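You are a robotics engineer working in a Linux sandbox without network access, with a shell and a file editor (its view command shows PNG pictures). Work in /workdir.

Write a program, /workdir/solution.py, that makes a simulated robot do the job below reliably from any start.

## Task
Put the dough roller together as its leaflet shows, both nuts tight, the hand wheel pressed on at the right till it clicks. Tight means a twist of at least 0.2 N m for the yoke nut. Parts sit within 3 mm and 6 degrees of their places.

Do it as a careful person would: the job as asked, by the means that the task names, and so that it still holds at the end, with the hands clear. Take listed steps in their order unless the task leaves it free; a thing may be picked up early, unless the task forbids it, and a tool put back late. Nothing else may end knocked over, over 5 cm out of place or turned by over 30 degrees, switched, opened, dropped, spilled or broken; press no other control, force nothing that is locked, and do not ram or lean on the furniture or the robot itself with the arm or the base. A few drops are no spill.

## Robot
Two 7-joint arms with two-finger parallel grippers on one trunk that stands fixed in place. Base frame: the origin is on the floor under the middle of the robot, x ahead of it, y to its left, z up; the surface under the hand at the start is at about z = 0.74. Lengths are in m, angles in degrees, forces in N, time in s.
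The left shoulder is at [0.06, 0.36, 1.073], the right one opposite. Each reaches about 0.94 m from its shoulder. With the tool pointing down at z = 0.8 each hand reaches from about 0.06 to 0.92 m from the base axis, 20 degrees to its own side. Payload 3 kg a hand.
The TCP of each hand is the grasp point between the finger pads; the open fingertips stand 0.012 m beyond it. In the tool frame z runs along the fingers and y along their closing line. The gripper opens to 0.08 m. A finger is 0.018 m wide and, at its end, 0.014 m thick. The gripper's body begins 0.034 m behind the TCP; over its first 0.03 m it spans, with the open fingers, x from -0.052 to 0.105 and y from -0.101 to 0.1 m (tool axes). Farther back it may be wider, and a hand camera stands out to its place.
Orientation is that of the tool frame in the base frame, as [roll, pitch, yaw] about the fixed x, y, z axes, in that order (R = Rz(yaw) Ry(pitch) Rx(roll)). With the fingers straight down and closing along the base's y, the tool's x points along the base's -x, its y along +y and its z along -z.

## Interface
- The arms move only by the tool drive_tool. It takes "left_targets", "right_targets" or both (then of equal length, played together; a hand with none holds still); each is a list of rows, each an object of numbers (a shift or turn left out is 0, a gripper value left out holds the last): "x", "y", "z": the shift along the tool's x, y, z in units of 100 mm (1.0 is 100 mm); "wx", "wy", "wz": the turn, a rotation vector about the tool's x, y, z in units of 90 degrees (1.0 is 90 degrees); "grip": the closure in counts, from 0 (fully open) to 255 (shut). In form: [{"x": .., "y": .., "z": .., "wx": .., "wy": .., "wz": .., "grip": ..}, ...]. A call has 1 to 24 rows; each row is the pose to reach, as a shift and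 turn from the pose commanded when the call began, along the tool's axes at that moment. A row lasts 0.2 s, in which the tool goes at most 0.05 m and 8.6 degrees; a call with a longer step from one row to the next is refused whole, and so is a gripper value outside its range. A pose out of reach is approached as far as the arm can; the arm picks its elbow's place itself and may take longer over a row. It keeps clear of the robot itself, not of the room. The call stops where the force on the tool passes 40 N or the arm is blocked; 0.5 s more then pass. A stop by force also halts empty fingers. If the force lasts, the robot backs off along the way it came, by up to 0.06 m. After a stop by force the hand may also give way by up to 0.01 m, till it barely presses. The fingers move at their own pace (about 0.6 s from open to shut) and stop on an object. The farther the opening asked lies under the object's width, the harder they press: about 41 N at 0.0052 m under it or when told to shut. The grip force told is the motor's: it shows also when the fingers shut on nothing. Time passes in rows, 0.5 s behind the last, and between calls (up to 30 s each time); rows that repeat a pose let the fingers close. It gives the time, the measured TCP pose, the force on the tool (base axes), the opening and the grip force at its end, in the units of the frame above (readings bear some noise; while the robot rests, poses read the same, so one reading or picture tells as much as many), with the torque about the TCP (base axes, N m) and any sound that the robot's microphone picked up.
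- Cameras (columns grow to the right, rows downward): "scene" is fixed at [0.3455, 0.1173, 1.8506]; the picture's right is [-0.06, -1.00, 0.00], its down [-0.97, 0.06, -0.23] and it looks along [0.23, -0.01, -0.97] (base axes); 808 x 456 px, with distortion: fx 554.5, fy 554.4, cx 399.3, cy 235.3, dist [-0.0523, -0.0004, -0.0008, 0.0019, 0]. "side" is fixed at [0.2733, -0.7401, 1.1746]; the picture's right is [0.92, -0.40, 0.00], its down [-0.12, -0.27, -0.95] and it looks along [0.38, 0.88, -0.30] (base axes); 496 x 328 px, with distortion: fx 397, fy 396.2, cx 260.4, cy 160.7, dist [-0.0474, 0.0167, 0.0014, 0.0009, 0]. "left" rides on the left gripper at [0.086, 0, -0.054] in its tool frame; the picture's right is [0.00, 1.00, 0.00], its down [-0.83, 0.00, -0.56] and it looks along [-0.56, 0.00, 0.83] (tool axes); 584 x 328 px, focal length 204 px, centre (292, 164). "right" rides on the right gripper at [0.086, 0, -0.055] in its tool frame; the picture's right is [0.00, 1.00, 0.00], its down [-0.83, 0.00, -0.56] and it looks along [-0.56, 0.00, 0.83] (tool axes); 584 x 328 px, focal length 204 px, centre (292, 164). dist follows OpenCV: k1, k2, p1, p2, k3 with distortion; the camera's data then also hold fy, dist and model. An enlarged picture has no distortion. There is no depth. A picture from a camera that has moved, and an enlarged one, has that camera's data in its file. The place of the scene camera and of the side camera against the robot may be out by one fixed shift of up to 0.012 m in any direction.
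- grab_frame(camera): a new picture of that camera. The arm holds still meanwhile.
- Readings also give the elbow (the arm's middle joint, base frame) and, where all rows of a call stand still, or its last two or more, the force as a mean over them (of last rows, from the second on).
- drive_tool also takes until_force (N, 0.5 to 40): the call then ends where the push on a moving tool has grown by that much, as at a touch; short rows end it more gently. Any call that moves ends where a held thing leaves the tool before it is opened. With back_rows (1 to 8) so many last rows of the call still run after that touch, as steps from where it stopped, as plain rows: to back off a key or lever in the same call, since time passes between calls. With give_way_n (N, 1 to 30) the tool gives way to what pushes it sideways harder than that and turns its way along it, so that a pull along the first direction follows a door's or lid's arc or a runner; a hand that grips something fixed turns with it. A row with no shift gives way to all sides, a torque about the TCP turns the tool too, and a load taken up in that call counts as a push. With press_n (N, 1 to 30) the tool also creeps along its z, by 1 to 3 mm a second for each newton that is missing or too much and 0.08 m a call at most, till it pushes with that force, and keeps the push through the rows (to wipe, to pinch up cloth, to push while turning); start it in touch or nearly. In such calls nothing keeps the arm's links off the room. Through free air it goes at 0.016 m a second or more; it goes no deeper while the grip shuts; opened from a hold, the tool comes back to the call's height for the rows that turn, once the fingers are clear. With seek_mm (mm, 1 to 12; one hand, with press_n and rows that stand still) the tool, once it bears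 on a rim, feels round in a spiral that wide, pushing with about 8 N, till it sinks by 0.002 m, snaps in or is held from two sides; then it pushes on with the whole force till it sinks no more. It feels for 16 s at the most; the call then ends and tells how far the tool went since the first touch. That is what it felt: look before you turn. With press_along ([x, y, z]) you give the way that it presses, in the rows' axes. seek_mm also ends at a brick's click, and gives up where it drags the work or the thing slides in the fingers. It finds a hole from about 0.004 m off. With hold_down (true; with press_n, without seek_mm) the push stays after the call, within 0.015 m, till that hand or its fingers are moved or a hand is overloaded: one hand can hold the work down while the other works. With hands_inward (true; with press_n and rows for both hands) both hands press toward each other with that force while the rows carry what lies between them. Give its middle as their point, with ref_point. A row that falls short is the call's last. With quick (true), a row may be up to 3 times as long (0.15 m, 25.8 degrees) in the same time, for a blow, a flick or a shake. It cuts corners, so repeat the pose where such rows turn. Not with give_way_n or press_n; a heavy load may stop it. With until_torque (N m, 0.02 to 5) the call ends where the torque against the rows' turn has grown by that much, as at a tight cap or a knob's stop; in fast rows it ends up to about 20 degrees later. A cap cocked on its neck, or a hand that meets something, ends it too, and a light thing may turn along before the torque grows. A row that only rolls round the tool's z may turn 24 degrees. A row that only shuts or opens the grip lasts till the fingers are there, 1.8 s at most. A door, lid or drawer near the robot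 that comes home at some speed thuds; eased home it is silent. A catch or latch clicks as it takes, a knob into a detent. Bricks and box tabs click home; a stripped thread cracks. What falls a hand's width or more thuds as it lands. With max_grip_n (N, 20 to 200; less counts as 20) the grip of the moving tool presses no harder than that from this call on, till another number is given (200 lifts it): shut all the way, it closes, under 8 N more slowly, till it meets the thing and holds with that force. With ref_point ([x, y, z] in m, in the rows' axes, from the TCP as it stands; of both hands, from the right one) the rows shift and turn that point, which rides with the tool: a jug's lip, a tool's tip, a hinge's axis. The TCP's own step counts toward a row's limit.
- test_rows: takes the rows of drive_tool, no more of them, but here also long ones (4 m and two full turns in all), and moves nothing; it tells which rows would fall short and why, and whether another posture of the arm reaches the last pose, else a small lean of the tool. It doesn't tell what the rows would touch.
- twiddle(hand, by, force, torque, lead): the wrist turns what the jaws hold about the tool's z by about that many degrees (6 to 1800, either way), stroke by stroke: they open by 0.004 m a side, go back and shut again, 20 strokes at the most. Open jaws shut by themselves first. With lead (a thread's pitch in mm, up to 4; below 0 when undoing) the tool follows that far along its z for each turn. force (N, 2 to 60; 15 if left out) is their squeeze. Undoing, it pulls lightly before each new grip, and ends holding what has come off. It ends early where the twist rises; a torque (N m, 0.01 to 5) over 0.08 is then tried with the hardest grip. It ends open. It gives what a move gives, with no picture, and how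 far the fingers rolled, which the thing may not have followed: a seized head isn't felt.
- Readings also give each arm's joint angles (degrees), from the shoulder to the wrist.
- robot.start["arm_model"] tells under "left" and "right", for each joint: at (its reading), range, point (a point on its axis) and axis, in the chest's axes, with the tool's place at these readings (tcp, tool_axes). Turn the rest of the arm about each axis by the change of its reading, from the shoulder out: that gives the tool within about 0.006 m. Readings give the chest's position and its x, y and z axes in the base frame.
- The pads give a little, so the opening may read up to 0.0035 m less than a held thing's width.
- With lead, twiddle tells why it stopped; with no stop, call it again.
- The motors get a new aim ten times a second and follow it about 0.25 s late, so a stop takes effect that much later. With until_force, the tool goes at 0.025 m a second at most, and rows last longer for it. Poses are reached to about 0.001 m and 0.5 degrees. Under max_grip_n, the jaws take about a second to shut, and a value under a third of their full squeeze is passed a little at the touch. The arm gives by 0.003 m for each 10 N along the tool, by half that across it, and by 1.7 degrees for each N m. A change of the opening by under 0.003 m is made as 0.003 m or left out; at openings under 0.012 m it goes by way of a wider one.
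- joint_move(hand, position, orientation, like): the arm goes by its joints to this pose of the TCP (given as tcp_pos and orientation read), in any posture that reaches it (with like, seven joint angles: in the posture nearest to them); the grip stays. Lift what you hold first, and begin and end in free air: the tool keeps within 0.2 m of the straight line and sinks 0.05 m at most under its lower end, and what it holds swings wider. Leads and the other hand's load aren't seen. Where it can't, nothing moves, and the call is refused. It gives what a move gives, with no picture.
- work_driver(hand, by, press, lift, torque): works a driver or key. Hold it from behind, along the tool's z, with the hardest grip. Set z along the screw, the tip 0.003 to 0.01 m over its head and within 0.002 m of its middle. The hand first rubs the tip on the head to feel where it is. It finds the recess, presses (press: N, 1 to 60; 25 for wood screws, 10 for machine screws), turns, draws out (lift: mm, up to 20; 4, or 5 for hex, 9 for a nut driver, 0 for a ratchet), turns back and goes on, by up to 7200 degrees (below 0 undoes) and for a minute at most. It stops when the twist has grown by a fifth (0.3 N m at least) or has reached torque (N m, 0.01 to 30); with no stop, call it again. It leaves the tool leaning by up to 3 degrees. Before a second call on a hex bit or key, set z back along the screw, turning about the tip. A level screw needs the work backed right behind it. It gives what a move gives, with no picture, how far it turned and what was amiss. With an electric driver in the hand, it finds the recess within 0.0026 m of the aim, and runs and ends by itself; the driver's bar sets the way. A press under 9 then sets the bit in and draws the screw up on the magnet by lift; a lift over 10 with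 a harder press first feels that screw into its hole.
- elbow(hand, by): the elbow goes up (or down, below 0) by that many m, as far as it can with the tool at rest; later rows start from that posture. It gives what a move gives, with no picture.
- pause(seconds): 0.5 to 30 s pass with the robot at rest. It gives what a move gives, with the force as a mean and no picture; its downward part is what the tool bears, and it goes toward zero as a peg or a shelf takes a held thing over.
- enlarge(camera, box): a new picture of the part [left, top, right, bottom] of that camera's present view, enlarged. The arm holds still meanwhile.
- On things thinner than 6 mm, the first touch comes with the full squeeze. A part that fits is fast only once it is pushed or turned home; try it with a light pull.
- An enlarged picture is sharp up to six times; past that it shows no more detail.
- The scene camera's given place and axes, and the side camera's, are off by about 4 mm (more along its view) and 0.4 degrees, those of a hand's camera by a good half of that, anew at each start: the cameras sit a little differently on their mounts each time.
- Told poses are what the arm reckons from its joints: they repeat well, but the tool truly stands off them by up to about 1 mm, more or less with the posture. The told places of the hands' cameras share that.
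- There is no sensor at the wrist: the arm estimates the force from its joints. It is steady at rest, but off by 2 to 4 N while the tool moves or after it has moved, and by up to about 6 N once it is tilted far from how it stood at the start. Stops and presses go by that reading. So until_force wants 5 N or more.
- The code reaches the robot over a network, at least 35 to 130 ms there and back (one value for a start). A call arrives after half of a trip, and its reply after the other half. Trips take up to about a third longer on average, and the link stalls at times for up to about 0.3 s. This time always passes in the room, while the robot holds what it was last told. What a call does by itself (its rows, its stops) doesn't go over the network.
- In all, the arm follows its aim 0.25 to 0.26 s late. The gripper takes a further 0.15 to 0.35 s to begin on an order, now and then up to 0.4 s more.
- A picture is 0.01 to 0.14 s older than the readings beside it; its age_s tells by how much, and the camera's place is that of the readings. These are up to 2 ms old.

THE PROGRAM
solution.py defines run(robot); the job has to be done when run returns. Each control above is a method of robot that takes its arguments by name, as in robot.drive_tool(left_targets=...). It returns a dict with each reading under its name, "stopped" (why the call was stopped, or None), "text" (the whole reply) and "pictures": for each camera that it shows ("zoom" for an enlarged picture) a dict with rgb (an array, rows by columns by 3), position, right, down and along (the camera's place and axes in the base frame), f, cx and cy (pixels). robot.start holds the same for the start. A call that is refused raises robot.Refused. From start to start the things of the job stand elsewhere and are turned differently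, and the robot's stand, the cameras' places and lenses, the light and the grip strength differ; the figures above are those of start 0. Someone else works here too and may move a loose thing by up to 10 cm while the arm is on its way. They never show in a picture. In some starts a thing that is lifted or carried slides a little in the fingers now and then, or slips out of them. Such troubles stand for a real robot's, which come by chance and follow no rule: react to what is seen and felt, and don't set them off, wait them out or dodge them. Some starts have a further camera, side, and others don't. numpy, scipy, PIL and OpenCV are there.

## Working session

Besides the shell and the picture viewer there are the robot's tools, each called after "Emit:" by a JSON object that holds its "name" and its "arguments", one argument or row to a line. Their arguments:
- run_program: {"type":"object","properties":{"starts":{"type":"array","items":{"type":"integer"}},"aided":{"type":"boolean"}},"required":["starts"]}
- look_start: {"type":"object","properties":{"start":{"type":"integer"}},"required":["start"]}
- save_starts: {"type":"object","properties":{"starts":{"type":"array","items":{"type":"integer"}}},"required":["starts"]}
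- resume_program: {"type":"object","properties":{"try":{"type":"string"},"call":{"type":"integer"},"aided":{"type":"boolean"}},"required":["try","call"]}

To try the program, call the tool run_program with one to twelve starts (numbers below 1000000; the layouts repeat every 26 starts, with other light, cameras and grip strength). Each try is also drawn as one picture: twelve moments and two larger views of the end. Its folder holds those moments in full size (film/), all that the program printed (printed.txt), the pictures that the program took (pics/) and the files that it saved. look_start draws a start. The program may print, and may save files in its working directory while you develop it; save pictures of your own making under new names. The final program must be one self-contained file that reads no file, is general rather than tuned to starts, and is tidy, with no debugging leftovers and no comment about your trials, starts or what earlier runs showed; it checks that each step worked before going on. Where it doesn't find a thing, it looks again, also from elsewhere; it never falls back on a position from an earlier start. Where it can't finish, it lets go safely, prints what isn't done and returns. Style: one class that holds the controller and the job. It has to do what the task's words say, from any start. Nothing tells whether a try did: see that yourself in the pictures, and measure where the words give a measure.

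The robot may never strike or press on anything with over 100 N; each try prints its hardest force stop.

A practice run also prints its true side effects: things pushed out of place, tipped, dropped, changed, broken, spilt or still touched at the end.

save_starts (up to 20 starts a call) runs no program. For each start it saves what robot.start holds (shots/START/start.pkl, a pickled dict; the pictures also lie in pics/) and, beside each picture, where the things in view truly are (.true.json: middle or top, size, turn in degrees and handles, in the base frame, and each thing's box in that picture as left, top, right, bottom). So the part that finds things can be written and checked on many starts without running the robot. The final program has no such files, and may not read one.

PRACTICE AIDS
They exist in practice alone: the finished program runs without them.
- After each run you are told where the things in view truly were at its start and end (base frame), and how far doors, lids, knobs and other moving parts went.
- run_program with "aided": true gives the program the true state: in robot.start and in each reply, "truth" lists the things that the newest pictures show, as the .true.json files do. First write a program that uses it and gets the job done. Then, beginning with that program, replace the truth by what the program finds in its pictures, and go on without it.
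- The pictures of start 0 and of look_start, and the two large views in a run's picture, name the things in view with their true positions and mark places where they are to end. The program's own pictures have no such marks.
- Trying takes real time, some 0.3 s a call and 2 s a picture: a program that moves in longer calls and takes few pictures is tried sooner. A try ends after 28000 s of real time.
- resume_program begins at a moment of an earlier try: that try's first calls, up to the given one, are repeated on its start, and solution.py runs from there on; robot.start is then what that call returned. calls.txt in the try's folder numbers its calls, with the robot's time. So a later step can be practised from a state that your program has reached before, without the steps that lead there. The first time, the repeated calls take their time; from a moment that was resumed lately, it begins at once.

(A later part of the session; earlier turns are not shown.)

View /workdir/v/pc_044_start57.png

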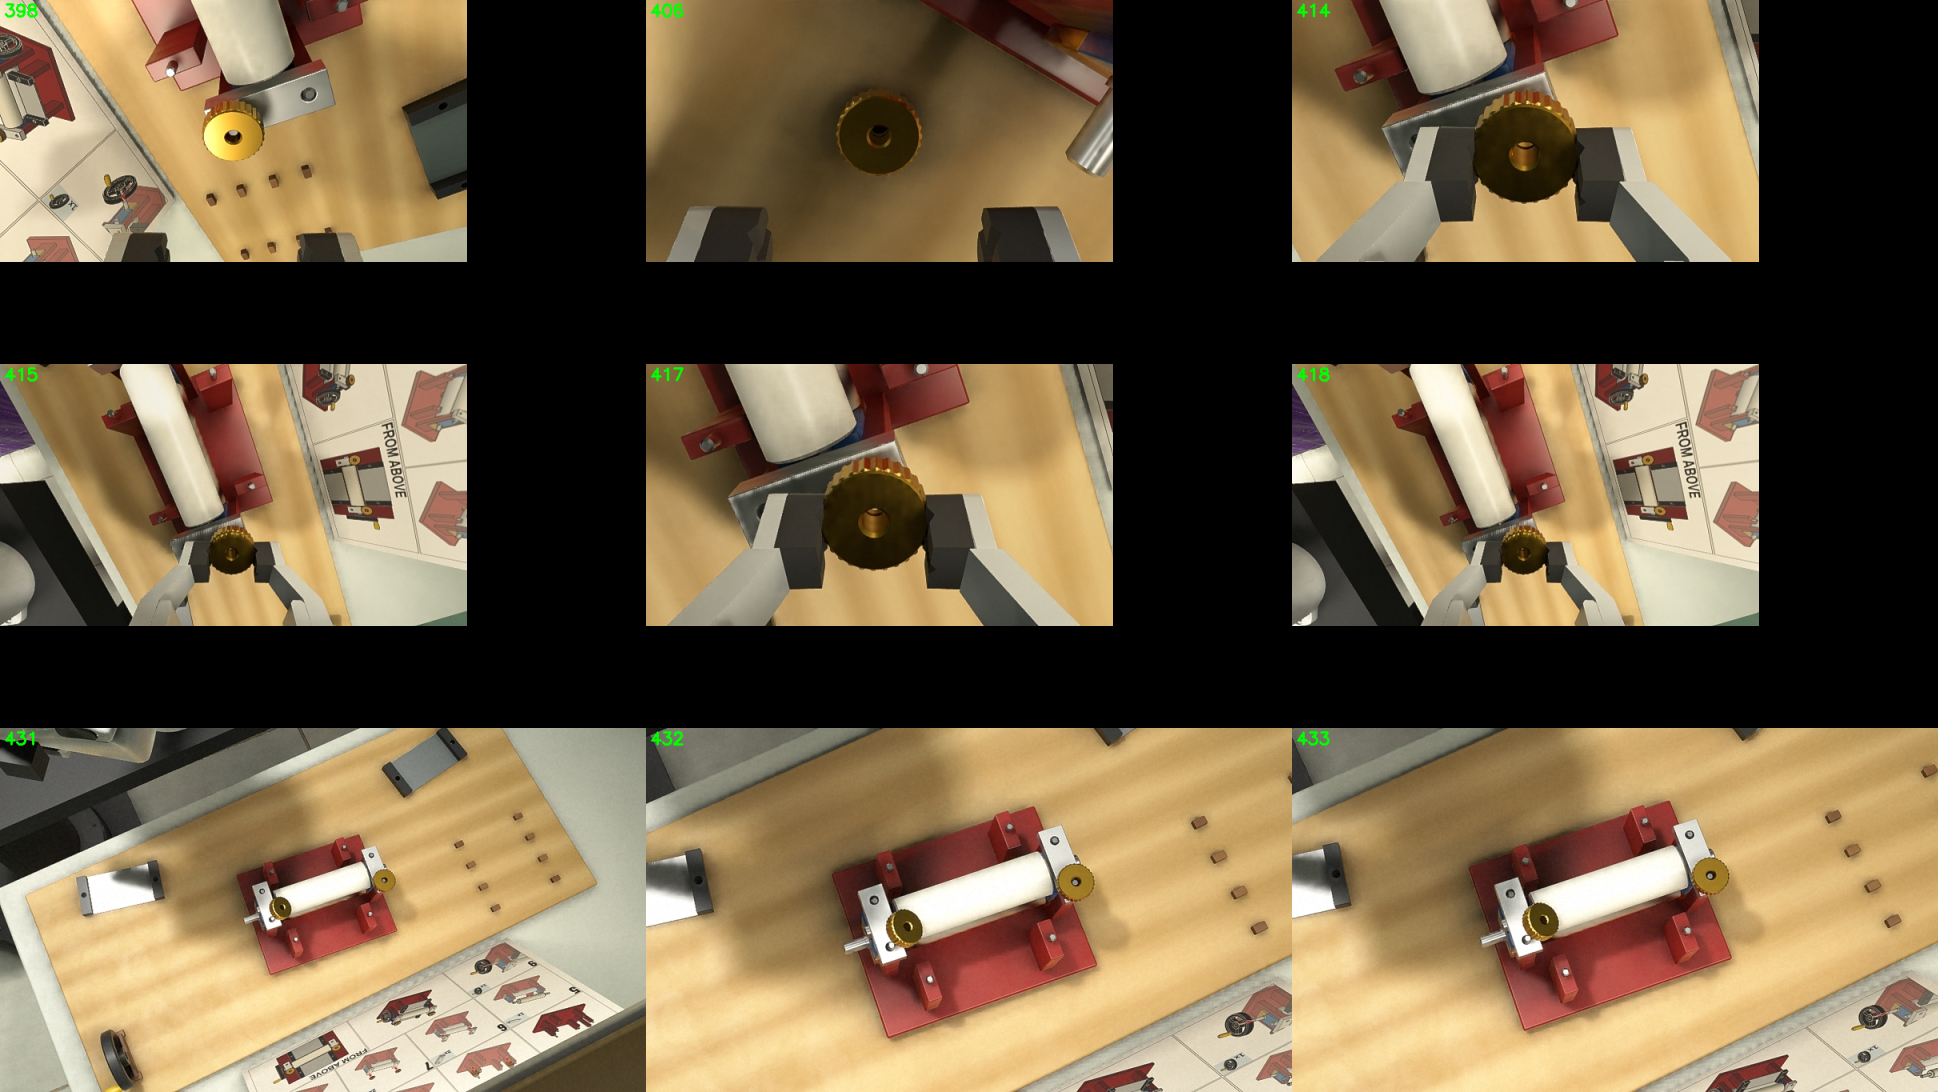

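View /workdir/v/pc_044_start41.png

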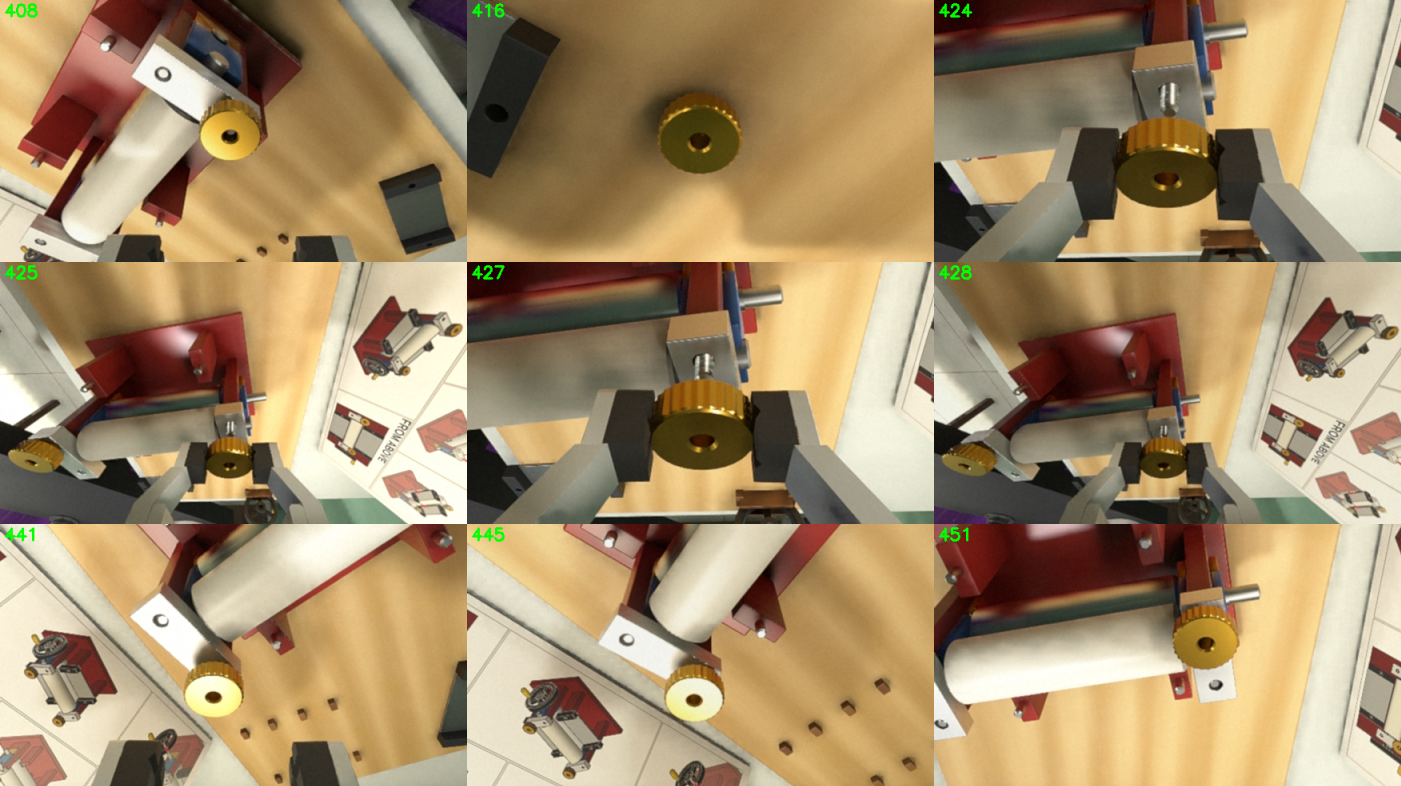

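```bash
cd /workdir && cat off.py && cat src/f2_find.py && cat src/c_vision.py
```

```text
import glob,pickle,time,json,sys,os
for _f in sorted(glob.glob('/workdir/src/[a-e]*_*.py')): exec(compile(open(_f).read(),_f,'exec'))
exec(compile(''.join(open(f).read() for f in sorted(glob.glob('/workdir/src/f*.py'))),'job','exec'))
os.makedirs('/workdir/tmp',exist_ok=True); _cwd=os.getcwd(); os.chdir('/workdir/tmp')
exec(open('/workdir/devlog.py').read()); os.chdir(_cwd); QUIET[0]=1
sys.path.insert(0,'/workdir')
from mont import mont
KN={'roller frame':FRAME,'bronze bearing':BEARING,'drive roller':DRIVE,'blue spacer':SPACER,'pressure roller':PRESSURE,'roller yoke':YOKE,'yoke nut':NUT,'dough chute':CHUTE,'hand wheel':WHEEL}
K={k.name:k for k in [FRAME,*STEPS,LEAFLET]}
def job_for(s,state=None):
    job=DoughRollerJob(Record(start=pickle.load(open(f'/workdir/shots/{s}/start.pkl','rb'))))
    job.in_reach=lambda *a:True
    if state: load(job,state)
    return job
def folder(run): return glob.glob('/workdir/runs/%s'%run if 'start' in run else '/workdir/runs/%s_*'%run)[0]
def job_at(run,call):
    job=DoughRollerJob(Record(start=pickle.load(open(folder(run)+'/start.pkl','rb')))); job.in_reach=lambda *a:True; job.make_way=lambda a:None
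    load(job,folder(run)+'/state%04d.pkl'%call); return job
def pic(run,n):
    p=pickle.load(open(folder(run)+'/p%04d.pkl'%n,'rb')); rgb=cv2.imdecode(p['png'],1); h=p['hand']
    return Record(rgb=rgb,view=p['view'],f=p['f'],centre=p['centre'],fingers=[] if h is None else [(finger_shape(h[0]),h[1]),(HOUSING,h[1])],slopes=slopes(rgb),n=n)
def fitrec(run,n):
    d=pickle.load(open(folder(run)+'/fit%03d.pkl'%n,'rb'))
    return Record(pics=[pic(run,k) for k in d['pics']],what=K[d['what']],guesses=d['guesses'],slack=d['slack'],others=[(CHOCKS if n=='chocks' else K[n].shape,T) for n,T in d['others'] if n],where=d['where'])
short=_short
    # -- finding things

    def calibrate(self, arm):
        """Find how a hand's camera sits on its mount, from the finger pads in its picture."""
        for backdrop in (None, *arm.perches[::3]):
            if backdrop is not None:
                self.travel(arm, backdrop)
            tool, pads = self.tool(arm), kind("pads", pad_shape(self.width(arm)))
            picture = self.picture(arm, tool[:3, 3], 60)
            told, picture.fingers, sightings = picture.view, (), []
            for offset in product((-4, 0, 4), (-4, 0, 4), (-8, -4, 0, 4, 8)):
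                picture.view = told @ shift(*offset)
                fit([picture], pads.shape, tool, np.zeros((6, 6)), (), (4, 2, 1, 0.5), (4, 4, 6, 0, 0, 0.3))
                sightings.append(Record(**vars(sighting([picture], pads, tool)), view=picture.view))
            best = max(sightings, key=lambda seen: seen.evidence)
            if best.share > (0.5 if backdrop is None else 0.35):
                arm.trim = inv(tool @ arm.mount) @ best.view
                return
        raise RuntimeError(f"the {arm.name} hand's camera does not show the fingers")

    def find_board(self):
        """The board's known size also tells how far off the scene camera is."""
        middle = self.board[:3, 3]
        for camera in self.outlooks(middle, 460):
            picture = self.picture(camera)
            told = picture.view
            guess = scan(picture, BOARD.shape, [self.board @ turn(Z, yaw) for yaw in range(-200, 20, 2)], 300, 6)[0][1]
            where = fit([picture], BOARD.shape, guess, np.diag((20, 20, 0, 0, 0, 3)), (), (20, 10, 5, 3),
                        np.multiply((0, 0, 12, 0.4, 0.4, 0), camera is self.scene))
            if sighting([picture], BOARD, where).share > 0.35:
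                camera.trim = camera.trim @ inv(told) @ picture.view
                self.board = self.frame = where @ turn(Z, 0 if where[:2, 1] @ where[:2, 3] > 0 else 180)
                self.field = list(product(range(-420, 421, 60), range(-180, 221, 50), [0]))
                self.leaflet = LEAFLET_ZONE, self.board @ shift(0, BOARD_SIZE[1] / 2 + 5, -BOARD_SIZE[2])
                return
        raise RuntimeError("the board with the parts was not found")

    def find_leaflet(self):
        """The leaflet is only in the way; while it is not found, the hands keep off all its ground."""
        guesses = [self.leaflet[1] @ shift(y=30) @ turn(Z, yaw) for yaw in range(-12, 13)]
        board = [(BOARD.shape, self.board)]
        for camera in self.outlooks(apply(self.board, (0, 130, 50))):
            picture = self.picture(camera, apply(self.board, (0, 260, 100)), 320)
            matches = scan(picture, LEAFLET.shape, guesses, 110, 3, board)
            seen = refit([picture], LEAFLET, distinct(matches, 3, 15, 4), (10, 0, 0, 2), board, (8, 4, 3))
            if seen.share > 0.2 and (inv(self.leaflet[1]) @ seen.where)[1, 3] > -5:
                self.leaflet = leaflet_shape(8), seen.where
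                return

    def find_frame(self):
        """Find the frame where it was, or else anywhere on the board."""
        for camera in self.outlooks(self.frame[:3, 3]):
            picture = self.picture(camera, self.frame[:3, 3], 260)
            guesses = [self.frame @ turn(Z, yaw) for yaw in range(0, 180, 4)]
            match = scan(picture, FRAME.shape, guesses, 220, 3, [self.leaflet])[0]
            guesses = distinct([match, (0, self.frame)], 2, 15, 4)
            seen = likeliest([self.measure_frame(camera, guess) for guess in guesses])
            if seen.share > 0.3:
                self.frame = seen.where
                return
        raise RuntimeError("the frame was not found")

    def measure_frame(self, camera, guess):
        """Fit the frame, with what is already on it, near a guessed pose."""
        picture = self.picture(camera, apply(guess, (0, 0, 60)), 150)
        slack = (4, 0 if camera is self.scene else 2, 0, 3)
        sightings = []
        for flip in HALF_TURN:
            guesses = [guess @ flip @ turn(Z, yaw) for yaw in range(-4, 5, 2)]
            rough = scan(picture, FRAME.shape, guesses, 25, 1.5)[0][1]
            seated = [(item.kind.shape, rough @ item.seat) for item in self.parts if item.seat is not None]
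            sightings.append(refit([picture], FRAME, [rough], slack, seated, (4, 2, 1, 0.8)))
        fitted = any(item.seat is not None for item in self.parts)
        return min(sightings, key=lambda seen: gap(seen.where, self.frame)[1]) if fitted else likeliest(sightings)

    def align_scene(self):
        """Correct the scene camera by where a hand's camera sees the frame."""
        for arm in islice(self.viewpoints(apply(self.frame, (0, 0, 65)), 270), 4):
            before, close = self.frame, self.measure_frame(arm, self.frame)
            self.find_frame()
            if close.share > 0.4 and np.less(gap(before, self.frame), (2, 1)).all() and gap(before, close.where)[1] < 3:
                change = close.where @ inv(self.frame)
                self.scene.trim = inv(self.scene.mount) @ change @ self.scene.mount @ self.scene.trim
                self.frame, self.board = close.where, change @ self.board
                self.leaflet = self.leaflet[0], change @ self.leaflet[1]
                return
        raise RuntimeError("no hand's camera could see the frame")

    def level_at(self, place):
        """The height of what a part lying there rests on."""
        if (abs(apply(inv(self.frame), place)[:2]) < BASE_CORNER[:2]).all():
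            return self.frame[2, 3] + BASE_CORNER[2]
        local = apply(inv(self.board), place)
        if any((abs(local - RACKS[roller.name]) < (20, 8, 8)).all() for roller in (DRIVE, PRESSURE)):
            return self.board[2, 3] + 2
        return self.board[2, 3] - (0 if (abs(local[:2]) < BOARD_SIZE[:2] / 2 + 2).all() else BOARD_SIZE[2])

    def missing(self, what):
        """How many parts of a kind have still to be found."""
        return len(what.seats) - sum(item.kind is what for item in self.parts)

    def leads(self, what, pictures, places, reach):
        """Yield rough poses in which a part of this kind may be, the likeliest first."""
        if what.name in RACKS:
            yield self.board @ pose(RACKS[what.name])
        known = [(TOWERS, self.frame), (CHOCKS, self.board), self.leaflet, *self.bodies()[1:]]
        grain, matches = max(1.5, what.shape.radius / 30), []
        for picture, place in zip(pictures, places):
            if what.shape.radius < 30:
                matches += busy_spots(picture, place + Z * 15, reach, known)
            else:
                matches += scan(picture, what.shape, lyings(what, place, place[2], grain), reach, grain, known)
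        yield from distinct(sorted(matches, key=lambda match: -match[0]), 10, 20, 360)

    def search(self, camera, places, reach):
        """Look round these places for the parts that are missing, the large ones first."""
        pictures = [self.picture(camera, place, reach + 60) for place in places]
        for what in filter(self.missing, BY_SIZE):
            sightings = []
            for rough in self.leads(what, pictures, places, reach):
                picture = self.picture(camera, rough[:3, 3], what.shape.radius + 30)
                seen = recognise(picture, what, rough, self.level_at, self.sight_blocks())
                if convincing(picture, seen) and not self.spoken_for(seen, sightings):
                    sightings.append(seen)
                if sum(seen.share > 0.45 or seen.evidence > 60 for seen in sightings) == self.missing(what):
                    break
            sightings.sort(key=lambda seen: -seen.share)
            self.parts += [part(what, seen.where) for seen in sightings[:self.missing(what)]]

    def spoken_for(self, seen, sightings):
        """Whether a place is taken by another part, or was found empty from close by."""
        place = seen.where[:3, 3]
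        bodies = [*self.bodies()[1:], *((other.kind.shape, other.where) for other in sightings)]
        taken = any(norm(place - where[:3, 3]) < 15 or touches(body, apply(inv(where), [place]), 3)
                    for body, where in bodies)
        return taken or any(what is seen.kind and norm(place - spot) < 5 for what, spot in self.mirages)

    def find_parts(self):
        """Search the board and the table round it, with the hands' cameras too if need be."""
        places = apply(self.board, list(product(range(-375, 376, 250), (-95, 140), [0])))
        self.clear_view()
        self.search(self.scene, places, 175)
        for place in places:
            if not any(map(self.missing, STEPS)):
                return
            for arm in islice(self.viewpoints(place, 330), 1):
                self.search(arm, [place], 160)

# --------------------------------------------------------------------------------------- vision

def view_of(data):
    """A camera's pose: x to the picture's right, y down it, z along the view."""
    left, _, right = np.linalg.svd(np.array([data["right"], data["down"], data["along"]]).T)
    return pose(np.array(data["position"]) * 1000, left @ right)


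def picture_of(data, trim=SAME, fingers=()):
    """A picture with its camera; `trim` corrects the camera's pose, `fingers` are in the way."""
    return Record(rgb=data["rgb"], view=view_of(data) @ trim, f=data["f"], fingers=fingers,
                  centre=np.array([data["cx"], data["cy"]]) - 0.5, slopes=slopes(data["rgb"]))


def project(picture, points):
    """Pixels and depths of points in the base frame."""
    local = (np.asarray(points, float) - picture.view[:3, 3]) @ picture.view[:3, :3]
    depth = np.maximum(local[..., 2], 1.0)
    return local[..., :2] / depth[..., None] * picture.f + picture.centre, depth


def on_level(picture, pixel, level):
    """Where the ray through a pixel meets a level plane."""
    ray = picture.view[:3, :3] @ np.r_[(np.asarray(pixel) - picture.centre) / picture.f, 1]
    return picture.view[:3, 3] + ray * (level - picture.view[2, 3]) / min(ray[2], -1e-3)


def inside(picture, pixels, margin=3):
    return ((pixels > margin) & (pixels < np.array(picture.rgb.shape[1::-1]) - 1 - margin)).all(-1)


def slopes(rgb):
    """Colour gradients, with dark regions brightened."""
    image = cv2.GaussianBlur(16 * np.sqrt(rgb.astype(np.float32) + 8), (0, 0), 0.9)
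    return cv2.Sobel(image, -1, 1, 0) / 8, cv2.Sobel(image, -1, 0, 1) / 8


def firmness(slope):
    """From 0 for noise and soft shadows to 1 for a clear edge."""
    return slope ** 2 / (slope ** 2 + 16)


def edge_field(rgb):
    """Per pixel a complex number: the edge's firmness and twice its normal's angle."""
    across, down = slopes(rgb)
    field = ((across + 1j * down) ** 2).sum(2)
    return (field * firmness(np.sqrt(abs(field))) / (abs(field) + 1e-6)).astype(np.complex64)


def edge_pixels(picture, body, where, others=()):
    """The points, pixels, depths and pixel normals of a body's edges as a picture shows them."""
    eye = picture.view[:3, 3]
    edges = seen_edges(body, apply(inv(where), eye))
    points = apply(where, edges[:, :3])
    pixels, depth = project(picture, points)
    along = project(picture, points + edges[:, 3:] @ where[:3, :3].T * 0.1)[0] - pixels
    length = norm(along, axis=1)
    keep = length * depth > 0.025 * picture.f
    for other, place in others:
        back = inv(place)
        keep[keep] = ~hidden(other, apply(back, points[keep]), apply(back, eye))
    return points[keep], pixels[keep], depth[keep], along[keep, ::-1] * (-1, 1) / length[keep, None]


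def probe(picture, body, where, others, reach):
    """Search across each edge of the body, `reach` mm either way, for edges in the picture."""
    points, pixels, depth, normals = edge_pixels(picture, body, where, [*others, *picture.fingers])
    keep = inside(picture, pixels)
    if keep.sum() < 8:
        return None
    points, pixels, depth, normals = points[keep], pixels[keep], depth[keep], normals[keep]
    grain = np.median(depth) / picture.f
    span = int(np.clip(reach / grain, 3, 30))
    offsets = np.arange(-span, span + 1.0)
    spots = (pixels[:, None] + normals[:, None] * offsets[:, None]).astype(np.float32)
    across, down = (cv2.remap(slope, spots, None, cv2.INTER_LINEAR) for slope in picture.slopes)
    nx, ny = normals[:, 0, None, None], normals[:, 1, None, None]
    slope = np.maximum(norm(across * nx + down * ny, axis=2) - 1.5 * norm(across * ny - down * nx, axis=2), 0)
    before, middle, after = slope[:, :-2], slope[:, 1:-1], slope[:, 2:]
    peak = (middle >= before) & (middle > after)
    fine = np.where(peak, 0.5 * (after - before) / np.maximum(2 * middle - before - after, 1e-6), 0)
    return Record(points=points, depth=depth, normals=normals, pixels=pixels, grain=grain,
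                  offsets=(offsets[1:-1] + fine) * depth[:, None] / picture.f,
                  weights=peak * firmness(middle))


def colours(picture, points):
    """Red, green and blue at those of the points that are in the picture."""
    pixels = project(picture, points)[0]
    columns, rows = pixels[inside(picture, pixels)].round().astype(int).T
    return picture.rgb[rows, columns]


def yellow_match(picture, points):
    """How many of the points are yellower than almost all of the picture, weighted by their share."""
    samples = colours(picture, points), picture.rgb[::9, ::9]
    there, all_over = (rgb @ (0, 1, -1) / (rgb.sum(-1) + 40.0) for rgb in samples)
    return (there > np.percentile(all_over, 95) + 0.04).sum() ** 2 / (len(there) + 1)


def sighting(pictures, what, where, others=()):
    """How well the pictures bear out a pose.

    share: the part of its edges that shows, in the direction or on the side where least does.
    evidence: the edges that show less those that are missing, and yellow paint where it belongs.
    Edges that fall together count once.
    """
    rows, paint_seen = [np.zeros((0, 5))], 0
    for picture in pictures:
        if what.yellow:
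            painted = edge_pixels(picture, what.yellow, where, [*others, *picture.fingers])[0]
            paint_seen += yellow_match(picture, painted)
        found = probe(picture, what.shape, where, others, 1.5)
        if found:
            leeway = max(0.35, 0.9 * found.grain)
            marks = (found.weights * np.exp(-0.5 * (found.offsets / leeway) ** 2)).max(1)
            weights = 1 / KDTree(found.pixels).query_ball_point(found.pixels, 0.7 / found.grain, return_length=True)
            sides = heading((found.pixels - np.average(found.pixels, 0, weights)).T)
            rows.append(np.c_[marks, weights, sides, found.normals])
    rows = np.vstack(rows)
    (marks, weights, sides), normals = rows[:, :3].T, rows[:, 3:]
    by_direction = eigvalsh(normals.T * weights * marks @ normals, normals.T * weights @ normals + 5 * np.eye(2))[0]
    sectors = weights * (abs(wrap(sides - np.arange(0, 360, 45)[:, None])) < 60)
    by_side = ((sectors @ marks + 1) / (sectors.sum(1) + 3)).min()
    return Record(kind=what, where=where, share=min(by_direction, 1.8 * by_side),
                  evidence=weights @ (marks - 0.3) + 0.6 * paint_seen)


def likeliest(sightings):
    """The sighting with most evidence; the first one wins a close race."""
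    return max(sightings, key=lambda seen: seen.evidence + 4 * (seen is sightings[0]))


def clearly_better(first, second):
    """The first sighting, unless the second has clearly more evidence."""
    return second if second.evidence > first.evidence + 0.15 * abs(first.evidence) + 5 else first


def edge_rows(picture, found, where):
    """How the edges move in the picture with the body (six columns) and with the camera (six)."""
    slant = ((found.pixels - picture.centre) * found.normals).sum(1) / picture.f
    local = np.c_[found.normals, -slant]
    world = local @ picture.view[:3, :3].T
    arms = apply(inv(picture.view), found.points)
    return np.c_[world, np.radians(np.cross(found.points - where[:3, 3], world)),
                 -local, -np.radians(np.cross(arms, local))]


def fit(pictures, body, where, slack, others=(), reaches=(3, 1.5, 0.8), camera_slack=(0,) * 6):
    """Move a body till its edges lie on those in the pictures.

    The columns of `slack` are the shifts and turns that it may well make. With `camera_slack` the
    camera may move on its mount too, and the pictures' views are corrected.
    """
    spread = block_diag(slack, np.diag(camera_slack))
    moved = np.zeros(12)
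    for reach in reaches:
        probes = [(picture, probe(picture, body, where, others, reach)) for picture in pictures]
        probes = [(edge_rows(picture, found, where) @ spread, found) for picture, found in probes if found]
        step = np.zeros(12)
        for share in np.geomspace(0.5, 0.17, 7):
            normal, pull = np.eye(12), -moved
            for rows, found in probes:
                width = max(share * reach, 0.7 * found.grain, 0.15)
                near = found.weights * np.exp(-0.5 * ((found.offsets - (rows @ step)[:, None]) / width) ** 2)
                total = near.sum(1)
                weight = total / (total + 0.15) / (0.5 + 1.5 * found.grain) ** 2
                normal = normal + rows.T @ (rows * weight[:, None])
                pull = pull + rows.T @ (weight * (near * found.offsets).sum(1) / (total + 1e-9))
            step = np.linalg.solve(normal, pull)
        moved = moved + step
        step = spread @ step
        where = pose(where[:3, 3] + step[:3], turn(step[3:6], 1.0)[:3, :3] @ where[:3, :3])
        for picture in pictures if np.any(camera_slack) else ():
            picture.view = picture.view @ motion(step[6:])
    return where


def paint(image, points, value):
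    cv2.fillConvexPoly(image, cv2.convexHull(np.round(np.clip(points, -1e4, 1e4)).astype(np.int32)), float(value))


def lens(picture):
    """The matrix from a direction in the base frame to a pixel."""
    return np.c_[picture.f * AXES[:, :2], (*picture.centre, 1)] @ picture.view[:3, :3].T


def plan_view(picture, middle, size, grain, others):
    """The picture's edges as if the camera looked straight down, with the other bodies left out."""
    eye = picture.view[:3, 3]
    plan = Record(view=pose(eye, DOWN[:3, :3]), f=(eye[2] - middle[2]) / grain, centre=np.zeros(2))
    plan.centre = size / 2 - project(plan, middle)[0]
    warp = lens(plan) @ inv(lens(picture))
    rgb = cv2.GaussianBlur(picture.rgb, (0, 0), 0.35 * grain * picture.f / norm(middle - eye))
    free = cv2.warpPerspective(np.ones(rgb.shape[:2], np.uint8), warp, (size, size))
    free = cv2.erode(free, np.ones((5, 5)))
    for box in (box for body in (*others, *picture.fingers) for box in solids(*body)):
        if box[:, 2].max() < eye[2]:
            paint(free, project(plan, box)[0], 0)
    plan.field = edge_field(cv2.warpPerspective(rgb, warp, (size, size))) * cv2.erode(free, np.ones((3, 3)))
    return plan


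def peaks(image, count):
    """The highest local maxima: (value, pixel)."""
    rows, columns = np.nonzero(image == cv2.dilate(image, np.ones((3, 3))))
    order = np.argsort(-image[rows, columns])[:count]
    return zip(image[rows, columns][order], np.c_[columns, rows][order])


def scan(picture, body, guesses, reach, grain, others=()):
    """Slide each guessed pose up to `reach` mm over the picture; give (match, pose), the best first."""
    span = int(reach / grain) + 1
    size = fft.next_fast_len(int(2.5 * body.radius / grain) + 2 * span + 8)
    plan = plan_view(picture, guesses[0][:3, 3], size, grain, others)
    spectrum = fft.fft2(plan.field)
    results = []
    for guess in guesses:
        _, pixels, _, normals = edge_pixels(plan, body, guess)
        cells = np.round(pixels).astype(int) % size
        template = np.zeros((size, size), np.complex64)
        rarity = 1 / dot(normals @ (normals.T @ normals), normals)
        template[cells[:, 1], cells[:, 0]] = (normals @ (1, 1j)) ** 2 * rarity
        match = fft.ifft2(spectrum * fft.fft2(template).conj()).real
        match = np.roll(match, span, (0, 1))[:2 * span + 1, :2 * span + 1]
        for value, pixel in peaks(match / (abs(template).sum() + 20 * rarity.mean()), 3):
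            place = on_level(plan, project(plan, guess[:3, 3])[0] + pixel - span, guess[2, 3])
            results.append((value, pose(place, guess[:3, :3])))
    return sorted(results, key=lambda result: -result[0])


def busy_spots(picture, middle, reach, others):
    """Places where edges of all directions crowd together, as on a small part: (strength, pose)."""
    plan = plan_view(picture, middle, int(2 * reach), 1.0, others)
    busy = gaussian_filter(abs(plan.field), 11) - abs(gaussian_filter(plan.field, 11))
    return [(value, pose(on_level(plan, pixel, middle[2]))) for value, pixel in peaks(busy, 12)]


def distinct(matches, count, distance, angle=17):
    """The poses of the first matches that differ by this distance or angle."""
    poses = []
    for _, where in matches:
        if len(poses) < count and not any(np.less(gap(where, other), (distance, angle)).all() for other in poses):
            poses.append(where)
    return poses


def refit(pictures, what, guesses, slack, others=(), reaches=(3, 1.5, 0.8), axes=AXES):
    """Fit a kind of thing from each guess.

    `slack` is for shifts across and along the last of the axes, and for turns likewise.
    """
    sightings = []
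    for guess in guesses:
        spread = block_diag(axes, axes) * np.repeat(slack, (2, 1, 2, 1))
        if what.spin is not None:
            axis = guess[:3, :3] @ what.spin
            spread[3:] -= np.outer(axis, axis @ spread[3:])
        sightings.append(sighting(pictures, what, fit(pictures, what.shape, guess, spread, others, reaches), others))
    return likeliest(sightings)
```

```bash
cd /workdir && cat src/d_parts.py && cat runs/044_start41/pics/490_zoom.json
```

```text
# ---------------------------------------------------------------------------------------- parts
# A grasp is the tool's pose in the part's frame, the width between the pads, a cost, and whether
# the part can be fitted with it or only be moved about.

LEANS = (0, -8, 8, -16, 16, -24, 24, -32, 32)


def pinches(width, closing, leans, backs=(0,), places=(SAME,), cost=0.0, fits=True):
    """Grasps that close along the part's x or y, leaning about that line, either way round."""
    across = turn(Z, 90) if closing is X else SAME
    return [(place @ across @ turn(Y, lean) @ shift(z=back) @ turn(Z, flip) @ DOWN, width, cost + 0.15 * rank, fits)
            for place in places for lean in leans for rank, back in enumerate(backs) for flip in (0, 180)]


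def grasp_set(grasps, play=0.0, lifts=True):
    """With `play` the part may turn in the fingers, which then shut by so much more."""
    tools, widths, costs, fits = (np.array([grasp[k] for grasp in grasps]) for k in range(4))
    return Record(tools=tools.reshape(-1, 4, 4), widths=widths, costs=costs, fits=fits.astype(bool),
                  play=play, lifts=lifts)


def block_grasps(height):
    """By the flat faces, best near an end; across the flanges a block can only be moved about."""
    rise = height / 2 - 9
    around = np.arange(-180, 180, 7.5)
    return [*pinches(24, X, np.arange(-30, 31, 7.5), (9,), [shift(z=rise)]),
            *pinches(24, X, np.arange(150, 211, 7.5), (9,), [shift(z=-rise)]),
            *pinches(24, X, around, (5, 9), cost=0.5), *pinches(34, Y, around, (5, 9), cost=0.5, fits=False)]


def roller_grasps():
    """Near the middle, as a roller droops out of the fingers otherwise."""
    grasps = []
    for x, (back, cost) in product((0, -12, 12, -24, 24, -32, 32), ((2, 0), (7, 0.3), (9, 2))):
        places = [shift(x) @ turn(X, roll) for roll in (0, -6, 6, -12, 12, -18, 18, -21, 21, -24, 24)]
        grasps += pinches(36, Y, LEANS, (back,), places, cost + (x / 16) ** 2, fits=abs(x) < 30)
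    return grasps


def drag_grasps(what):
    """Toward an end, for pulling a roller along its axis."""
    ends = [(way * x, width) for way in (-1, 1) for x, width in ((38, 36), (53, 36), (72, 12), (82, 12))]
    if what is DRIVE:
        ends.append((99, 10))
    grasps = []
    for x, width in ends:
        places = [shift(x) @ turn(X, roll) for roll in range(-28, 29, 4)]
        grasps += pinches(width, Y, range(-35, 36, 7), (4, 8, 10), places, fits=False)
    return grasp_set(grasps, play=2, lifts=False)


def rough_grasps(what, where):
    """From above in any direction, for shifting a small part that cannot be taken by its faces."""
    points = apply(where, corners(what.shape.bounds))
    places = [shift(*where[:2, 3], points[:, 2].max() - 6) @ turn(Z, yaw) for yaw in range(0, 180, 12)]
    widths = [np.ptp(points @ place[:3, 1]) for place in places]
    grasps = []
    for place, width in zip(places, widths):
        if width < 64 and what.shape.radius < 40:
            cost = (width - min(widths)) / 10
            grasps += pinches(width, Y, (*LEANS, -40, 40), (2, 8, 11), [inv(where) @ place], cost, fits=False)
    return grasp_set(grasps, play=max(widths) - np.ptp(what.shape.bounds, axis=0).min())


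def yoke_grasps():
    faces = [SAME, turn(Y, 180)]
    return [*pinches(60, Y, np.arange(-60, 61, 7.5), (8, 10, 12), faces), *pinches(20, X, LEANS, (8, 10), faces, 0.5)]


def nut_grasps():
    """An upright hand makes the longest strokes; a leaning one reaches nearer and farther."""
    sides = [turn(Z, angle) for angle in range(0, 180, 20)]
    return [grasp for lean in (0, -12, 12, -24, 24)
            for grasp in pinches(28, Y, (lean,), (8, 10.5), sides, abs(lean) / 8)]


def chute_grasps():
    return [*pinches(14, X, LEANS, (9.3, 11, 12.5), [shift(x, y) for x in (-52, 52) for y in (0, -9, 9, -16, 16)]),
            *pinches(56, Y, LEANS, (7.5, 10), [shift(x) for x in (-50, 50)], 0.5, fits=False)]


def wheel_grasps():
    """By the handle, or by the faces of the rim with the fingers pointing at the hub or past it."""
    handles = [shift(22, 35) @ turn(X, side + roll) for side in (0, 180) for roll in range(-45, 46, 15)]
    rims = [turn(X, angle) @ shift(z=37) for angle in range(0, 360, 10)]
    return [*pinches(11, Y, range(-56, 57, 8), (5, 8), handles),
            *pinches(15, X, range(-40, 41, 20), (3,), rims, fits=False)]


def hub_pushes():
    """Tool poses, from the middle of the hub's face, with the edge of the shut fingertips on it."""
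    return np.array([turn(X, roll) @ turn(Y, lean) @ shift(9, 0, 12) @ turn(Z, flip) @ DOWN
                     for roll in range(-40, 41, 10) for lean in range(10, 51, 5) for flip in (0, 180)])


def kind(name, body, seats=(), grasps=(), alike=(SAME,), rests=(SAME,), twins=(), tilts=((SAME, 0),),
         entry=0.0, way=Z, stop=0, spin=None, fall=0, yellow=None):
    """What is known of a kind of thing.

    seats: its places on the frame. alike: turns with which it fits there as well. rests: the ways
    in which it can lie, the right way up first. twins: turns that hardly change its look. tilts:
    how it may be held as it is laid down, with costs. entry: how far from its seat it meets its
    guides. way: the side from which it comes. stop: how far from its seat a thread or catch may
    hold it up. spin: the axis about which it is round. fall: how far it may slide down by itself.
    yellow: a shape whose edges lie where it is painted so.
    """
    return Record(name=name, shape=body, seats=seats, grasps=grasp_set(grasps), alike=alike, rests=rests,
                  twins=twins, tilts=tilts, entry=entry, way=way, stop=stop, spin=spin, fall=fall, yellow=yellow)


def both_sides(y, z):
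    return [shift(x, y, z) for x in (-SLOT_X, SLOT_X)]


HALF_TURN = [SAME, turn(Z, 180)]
ANY_HALF_TURN = [*HALF_TURN, turn(X, 180), turn(Y, 180)]
ROLLS = [turn(X, roll) for roll in (0, -6, 6, -12, 12, -18, 18)]
FACES = [SAME, turn(X, 180), turn(Y, 90), turn(Y, -90), turn(X, 90), turn(X, -90)]
TIPPING = [(SAME, 0), *((turn(axis, angle), abs(angle) / 6) for axis in (X, Y) for angle in (-15, -7.5, 7.5, 15))]
ROLLING = [(roll, 0) for roll in ROLLS]
TIPS = [turn(Z, angle) @ turn(X, 22) @ turn(Z, -angle) for angle in range(0, 360, 45)]
# The slack of a fit: shifts across and along the vertical, then turns likewise.
PLANAR, FLAT, LOOSE = (3, 0, 0, 4), (3, 0.7, 0.4, 4), (3, 3, 6, 6)
DRIVE_Z = SLOT_Z + BEARING_H
PRESSURE_Z = DRIVE_Z + SPACER_H

BOARD = kind("board", board_shape())
LEAFLET = kind("leaflet", leaflet_shape())
LEAFLET_ZONE = leaflet_shape(100)
FRAME = kind("frame", frame_shape(), twins=[turn(Z, 180)])
TOWERS, CHOCKS = (shape(boxes=body.boxes[1:], rods=body.rods) for body in (FRAME.shape, BOARD.shape))
BEARING = kind("bearing", block_shape(BEARING_H, (1,)), both_sides(0, SLOT_Z + BEARING_H / 2), block_grasps(BEARING_H),
               alike=HALF_TURN, rests=FACES, twins=[turn(X, 180)], tilts=TIPPING, entry=PILLAR_Z - SLOT_Z, fall=42)
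DRIVE = kind("drive roller", roller_shape(stub=True), [shift(z=DRIVE_Z)], roller_grasps(),
             alike=ROLLS, twins=[turn(Z, 180)], tilts=ROLLING, entry=PILLAR_Z - DRIVE_Z + 6, spin=X, fall=4)
SPACER = kind("spacer", block_shape(SPACER_H, (-1, 1)), both_sides(0, DRIVE_Z + SPACER_H / 2), block_grasps(SPACER_H),
              alike=ANY_HALF_TURN, rests=FACES, tilts=TIPPING, entry=PILLAR_Z - DRIVE_Z, fall=12)
PRESSURE = kind("pressure roller", roller_shape(stub=False), [shift(z=PRESSURE_Z)], roller_grasps(),
                alike=[roll @ flip for roll in ROLLS for flip in HALF_TURN], tilts=ROLLING, entry=18, spin=X)
YOKE = kind("yoke", yoke_shape(), both_sides(0, PILLAR_Z + YOKE_H / 2), yoke_grasps(),
            alike=ANY_HALF_TURN, rests=FACES[:4], tilts=TIPPING, entry=STUD_Z - PILLAR_Z)
NUT = kind("nut", nut_shape(), both_sides(PIN_Y, PILLAR_Z + YOKE_H + NUT_H / 2), nut_grasps(),
           alike=[turn(Z, angle) for angle in range(0, 360, 20)], entry=STUD_Z - PILLAR_Z - YOKE_H, stop=8.8, spin=Z)
CHUTE = kind("chute", chute_shape(), [shift(0, y, POST_Z + CHUTE_H / 2) for y in (-POST_Y, POST_Y)], chute_grasps(),
             alike=HALF_TURN, twins=[turn(X, 180)], entry=POST_PIN_Z - POST_Z, fall=3)
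WHEEL = kind("hand wheel", wheel_shape(), [shift(STUB_START - HUB_X, 0, DRIVE_Z)], wheel_grasps(),
             alike=[turn(X, side + angle) for side in (0, 180) for angle in range(-30, 31, 5)],
             rests=[SAME, turn(Y, -90)],
             twins=[flip @ turn(X, angle) for flip in HALF_TURN for angle in range(0, 360, 9)],
             entry=STUB_END - STUB_START, way=X, stop=10, yellow=handle_shape())

STEPS = [BEARING, DRIVE, SPACER, PRESSURE, YOKE, NUT, CHUTE, WHEEL]
BY_SIZE = [DRIVE, PRESSURE, CHUTE, WHEEL, YOKE, SPACER, BEARING, NUT]
# Where the board's chocks and cradle hold a part, in the board's own frame.
RACKS = {DRIVE.name: (-275, 120, 20), PRESSURE.name: (-275, 50, 20), WHEEL.name: (336, 101, 40)}


def part(what, where):
    """A part on the table; `seat` is its pose on the frame once it is there."""
    return Record(kind=what, where=where, seat=None)


def height_range(body, where):
    """The lowest and highest z of a body."""
    heights = [apply(where, corners(box))[:, 2] for box in body.boxes]
    for start, axis, radius, length in body.rods:
        ends = apply(where, [start, start + length * AXES[axis]])[:, 2]
        swell = radius * np.sqrt(excess(1, where[2, axis] ** 2))
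        heights += [ends - swell, ends + swell]
    heights = np.concatenate(heights)
    return heights.min(), heights.max()


def resting(body, axes, place, level):
    """The pose with these axes at this place that just touches a level surface."""
    where = pose((*place[:2], 0), axes[:3, :3])
    return shift(z=level - height_range(body, where)[0]) @ where


def misturn(what, where):
    """The angle by which a part lying so has to be tipped to be the right way up."""
    return np.degrees(np.arccos(np.clip(max((where @ alike)[2, 2] for alike in what.alike), -1, 1)))


def rest_of(what, where):
    """The way of lying that a pose is nearest to."""
    return max(what.rests, key=lambda rest: rest[2, :3] @ where[2, :3])


def better_rests(item):
    """The ways of lying that are clearly nearer to the right way up."""
    return [rest for rest in item.kind.rests if misturn(item.kind, rest) < misturn(item.kind, item.where) - 45]


def settled(what, where, level):
    """How a part that is let go in this pose comes to lie on a level surface; the wheel is only ever parked."""
    if what is WHEEL:
        return where
    rest = rest_of(what, where)
    return resting(what.shape, turn(Z, heading((where @ inv(rest))[:2, 0])) @ rest, where[:2, 3], level)


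def lyings(what, place, level, grain, tips=(SAME,)):
    """The ways in which a part can lie at a place, leaving out those that look alike."""
    faces = {tuple(abs(rest[2, :3]).round()): rest for rest in reversed(what.rests)}.values()
    yaws = np.arange(0, 1 if what is NUT else 180, np.degrees(3 * grain / what.shape.radius))
    return [resting(what.shape, tip @ turn(Z, yaw) @ face, place, level)
            for tip, face, yaw in product(tips, faces, yaws)]


def grounded(picture, what, where, level_at):
    """Slide a pose along the line of sight till the part rests on what is under it."""
    if what.spin is X:
        where = where @ turn(X, -np.degrees(np.arctan2(where[2, 1], where[2, 2])))
    height = resting(what.shape, where, where[:2, 3], level_at(where[:3, 3]))[2, 3]
    return pose(on_level(picture, project(picture, where[:3, 3])[0], height), where[:3, :3])


def best_twin(pictures, seen, slack, others):
    """Decide between a sighting and the turns of it that look much the same."""
    twins = [sighting(pictures, seen.kind, seen.where @ twin, others) for twin in seen.kind.twins]
    guesses = [twin.where for twin in sorted(twins, key=lambda twin: -twin.evidence)[:2]]
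    return refit(pictures, seen.kind, [seen.where, *guesses], slack, others, (1.5, 0.8))


def afar(picture, where):
    """From so far off, height and tilt can hardly be told."""
    return norm(picture.view[:3, 3] - where[:3, 3]) > 600


def lies_flat(what, where):
    return rest_of(what, where)[2, :3] @ where[2, :3] > 0.998


def recognise(picture, what, rough, level_at, others):
    """Work out how a part lies, flat or else tipped, that is thought to be near a rough pose."""
    grain, place, far, sightings = max(0.9, what.shape.radius / 45), rough[:3, 3], afar(picture, rough), []
    for tips, slack in (([SAME], PLANAR if far else FLAT), (TIPS, LOOSE)):
        matches = scan(picture, what.shape, lyings(what, place, level_at(place), grain, tips), 20, grain)
        guesses = [grounded(picture, what, guess, level_at) for guess in (rough, *distinct(matches, 8, 2.5))]
        sightings.append(best_twin([picture], refit([picture], what, guesses, slack, others), slack, others))
        if sightings[0].share > (0.2 if far and what.shape.radius > 50 else 0.6):
            break
    seen = clearly_better(sightings[0], sightings[-1])
    if far:
        seen.where = grounded(picture, what, seen.where, level_at)
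    return seen


def convincing(picture, seen):
    """Enough of the part shows, only spacers are blue, and the drive roller has its stub."""
    if seen.kind is DRIVE:
        return seen.share > 0.27 and seen.evidence > max(40, sighting([picture], PRESSURE, seen.where).evidence)
    if seen.share < (0.22 if seen.evidence > 80 else 0.36):
        return False
    rim = edge_pixels(picture, seen.kind.shape, seen.where)[0]
    red, _, blue = np.median(colours(picture, 0.7 * rim + 0.3 * seen.where[:3, 3]), axis=0)
    return seen.kind not in (BEARING, SPACER) or (blue > red) == (seen.kind is SPACER)

{"position": [0.5866, -0.0612, 1.0073], "right": [-0.3026, 0.9531, 0.0025], "down": [0.7849, 0.2477, 0.568], "along": [0.5407, 0.1738, -0.8231], "f": 406.2, "cx": 293.0, "cy": 149.1, "age_s": 0.042}
```

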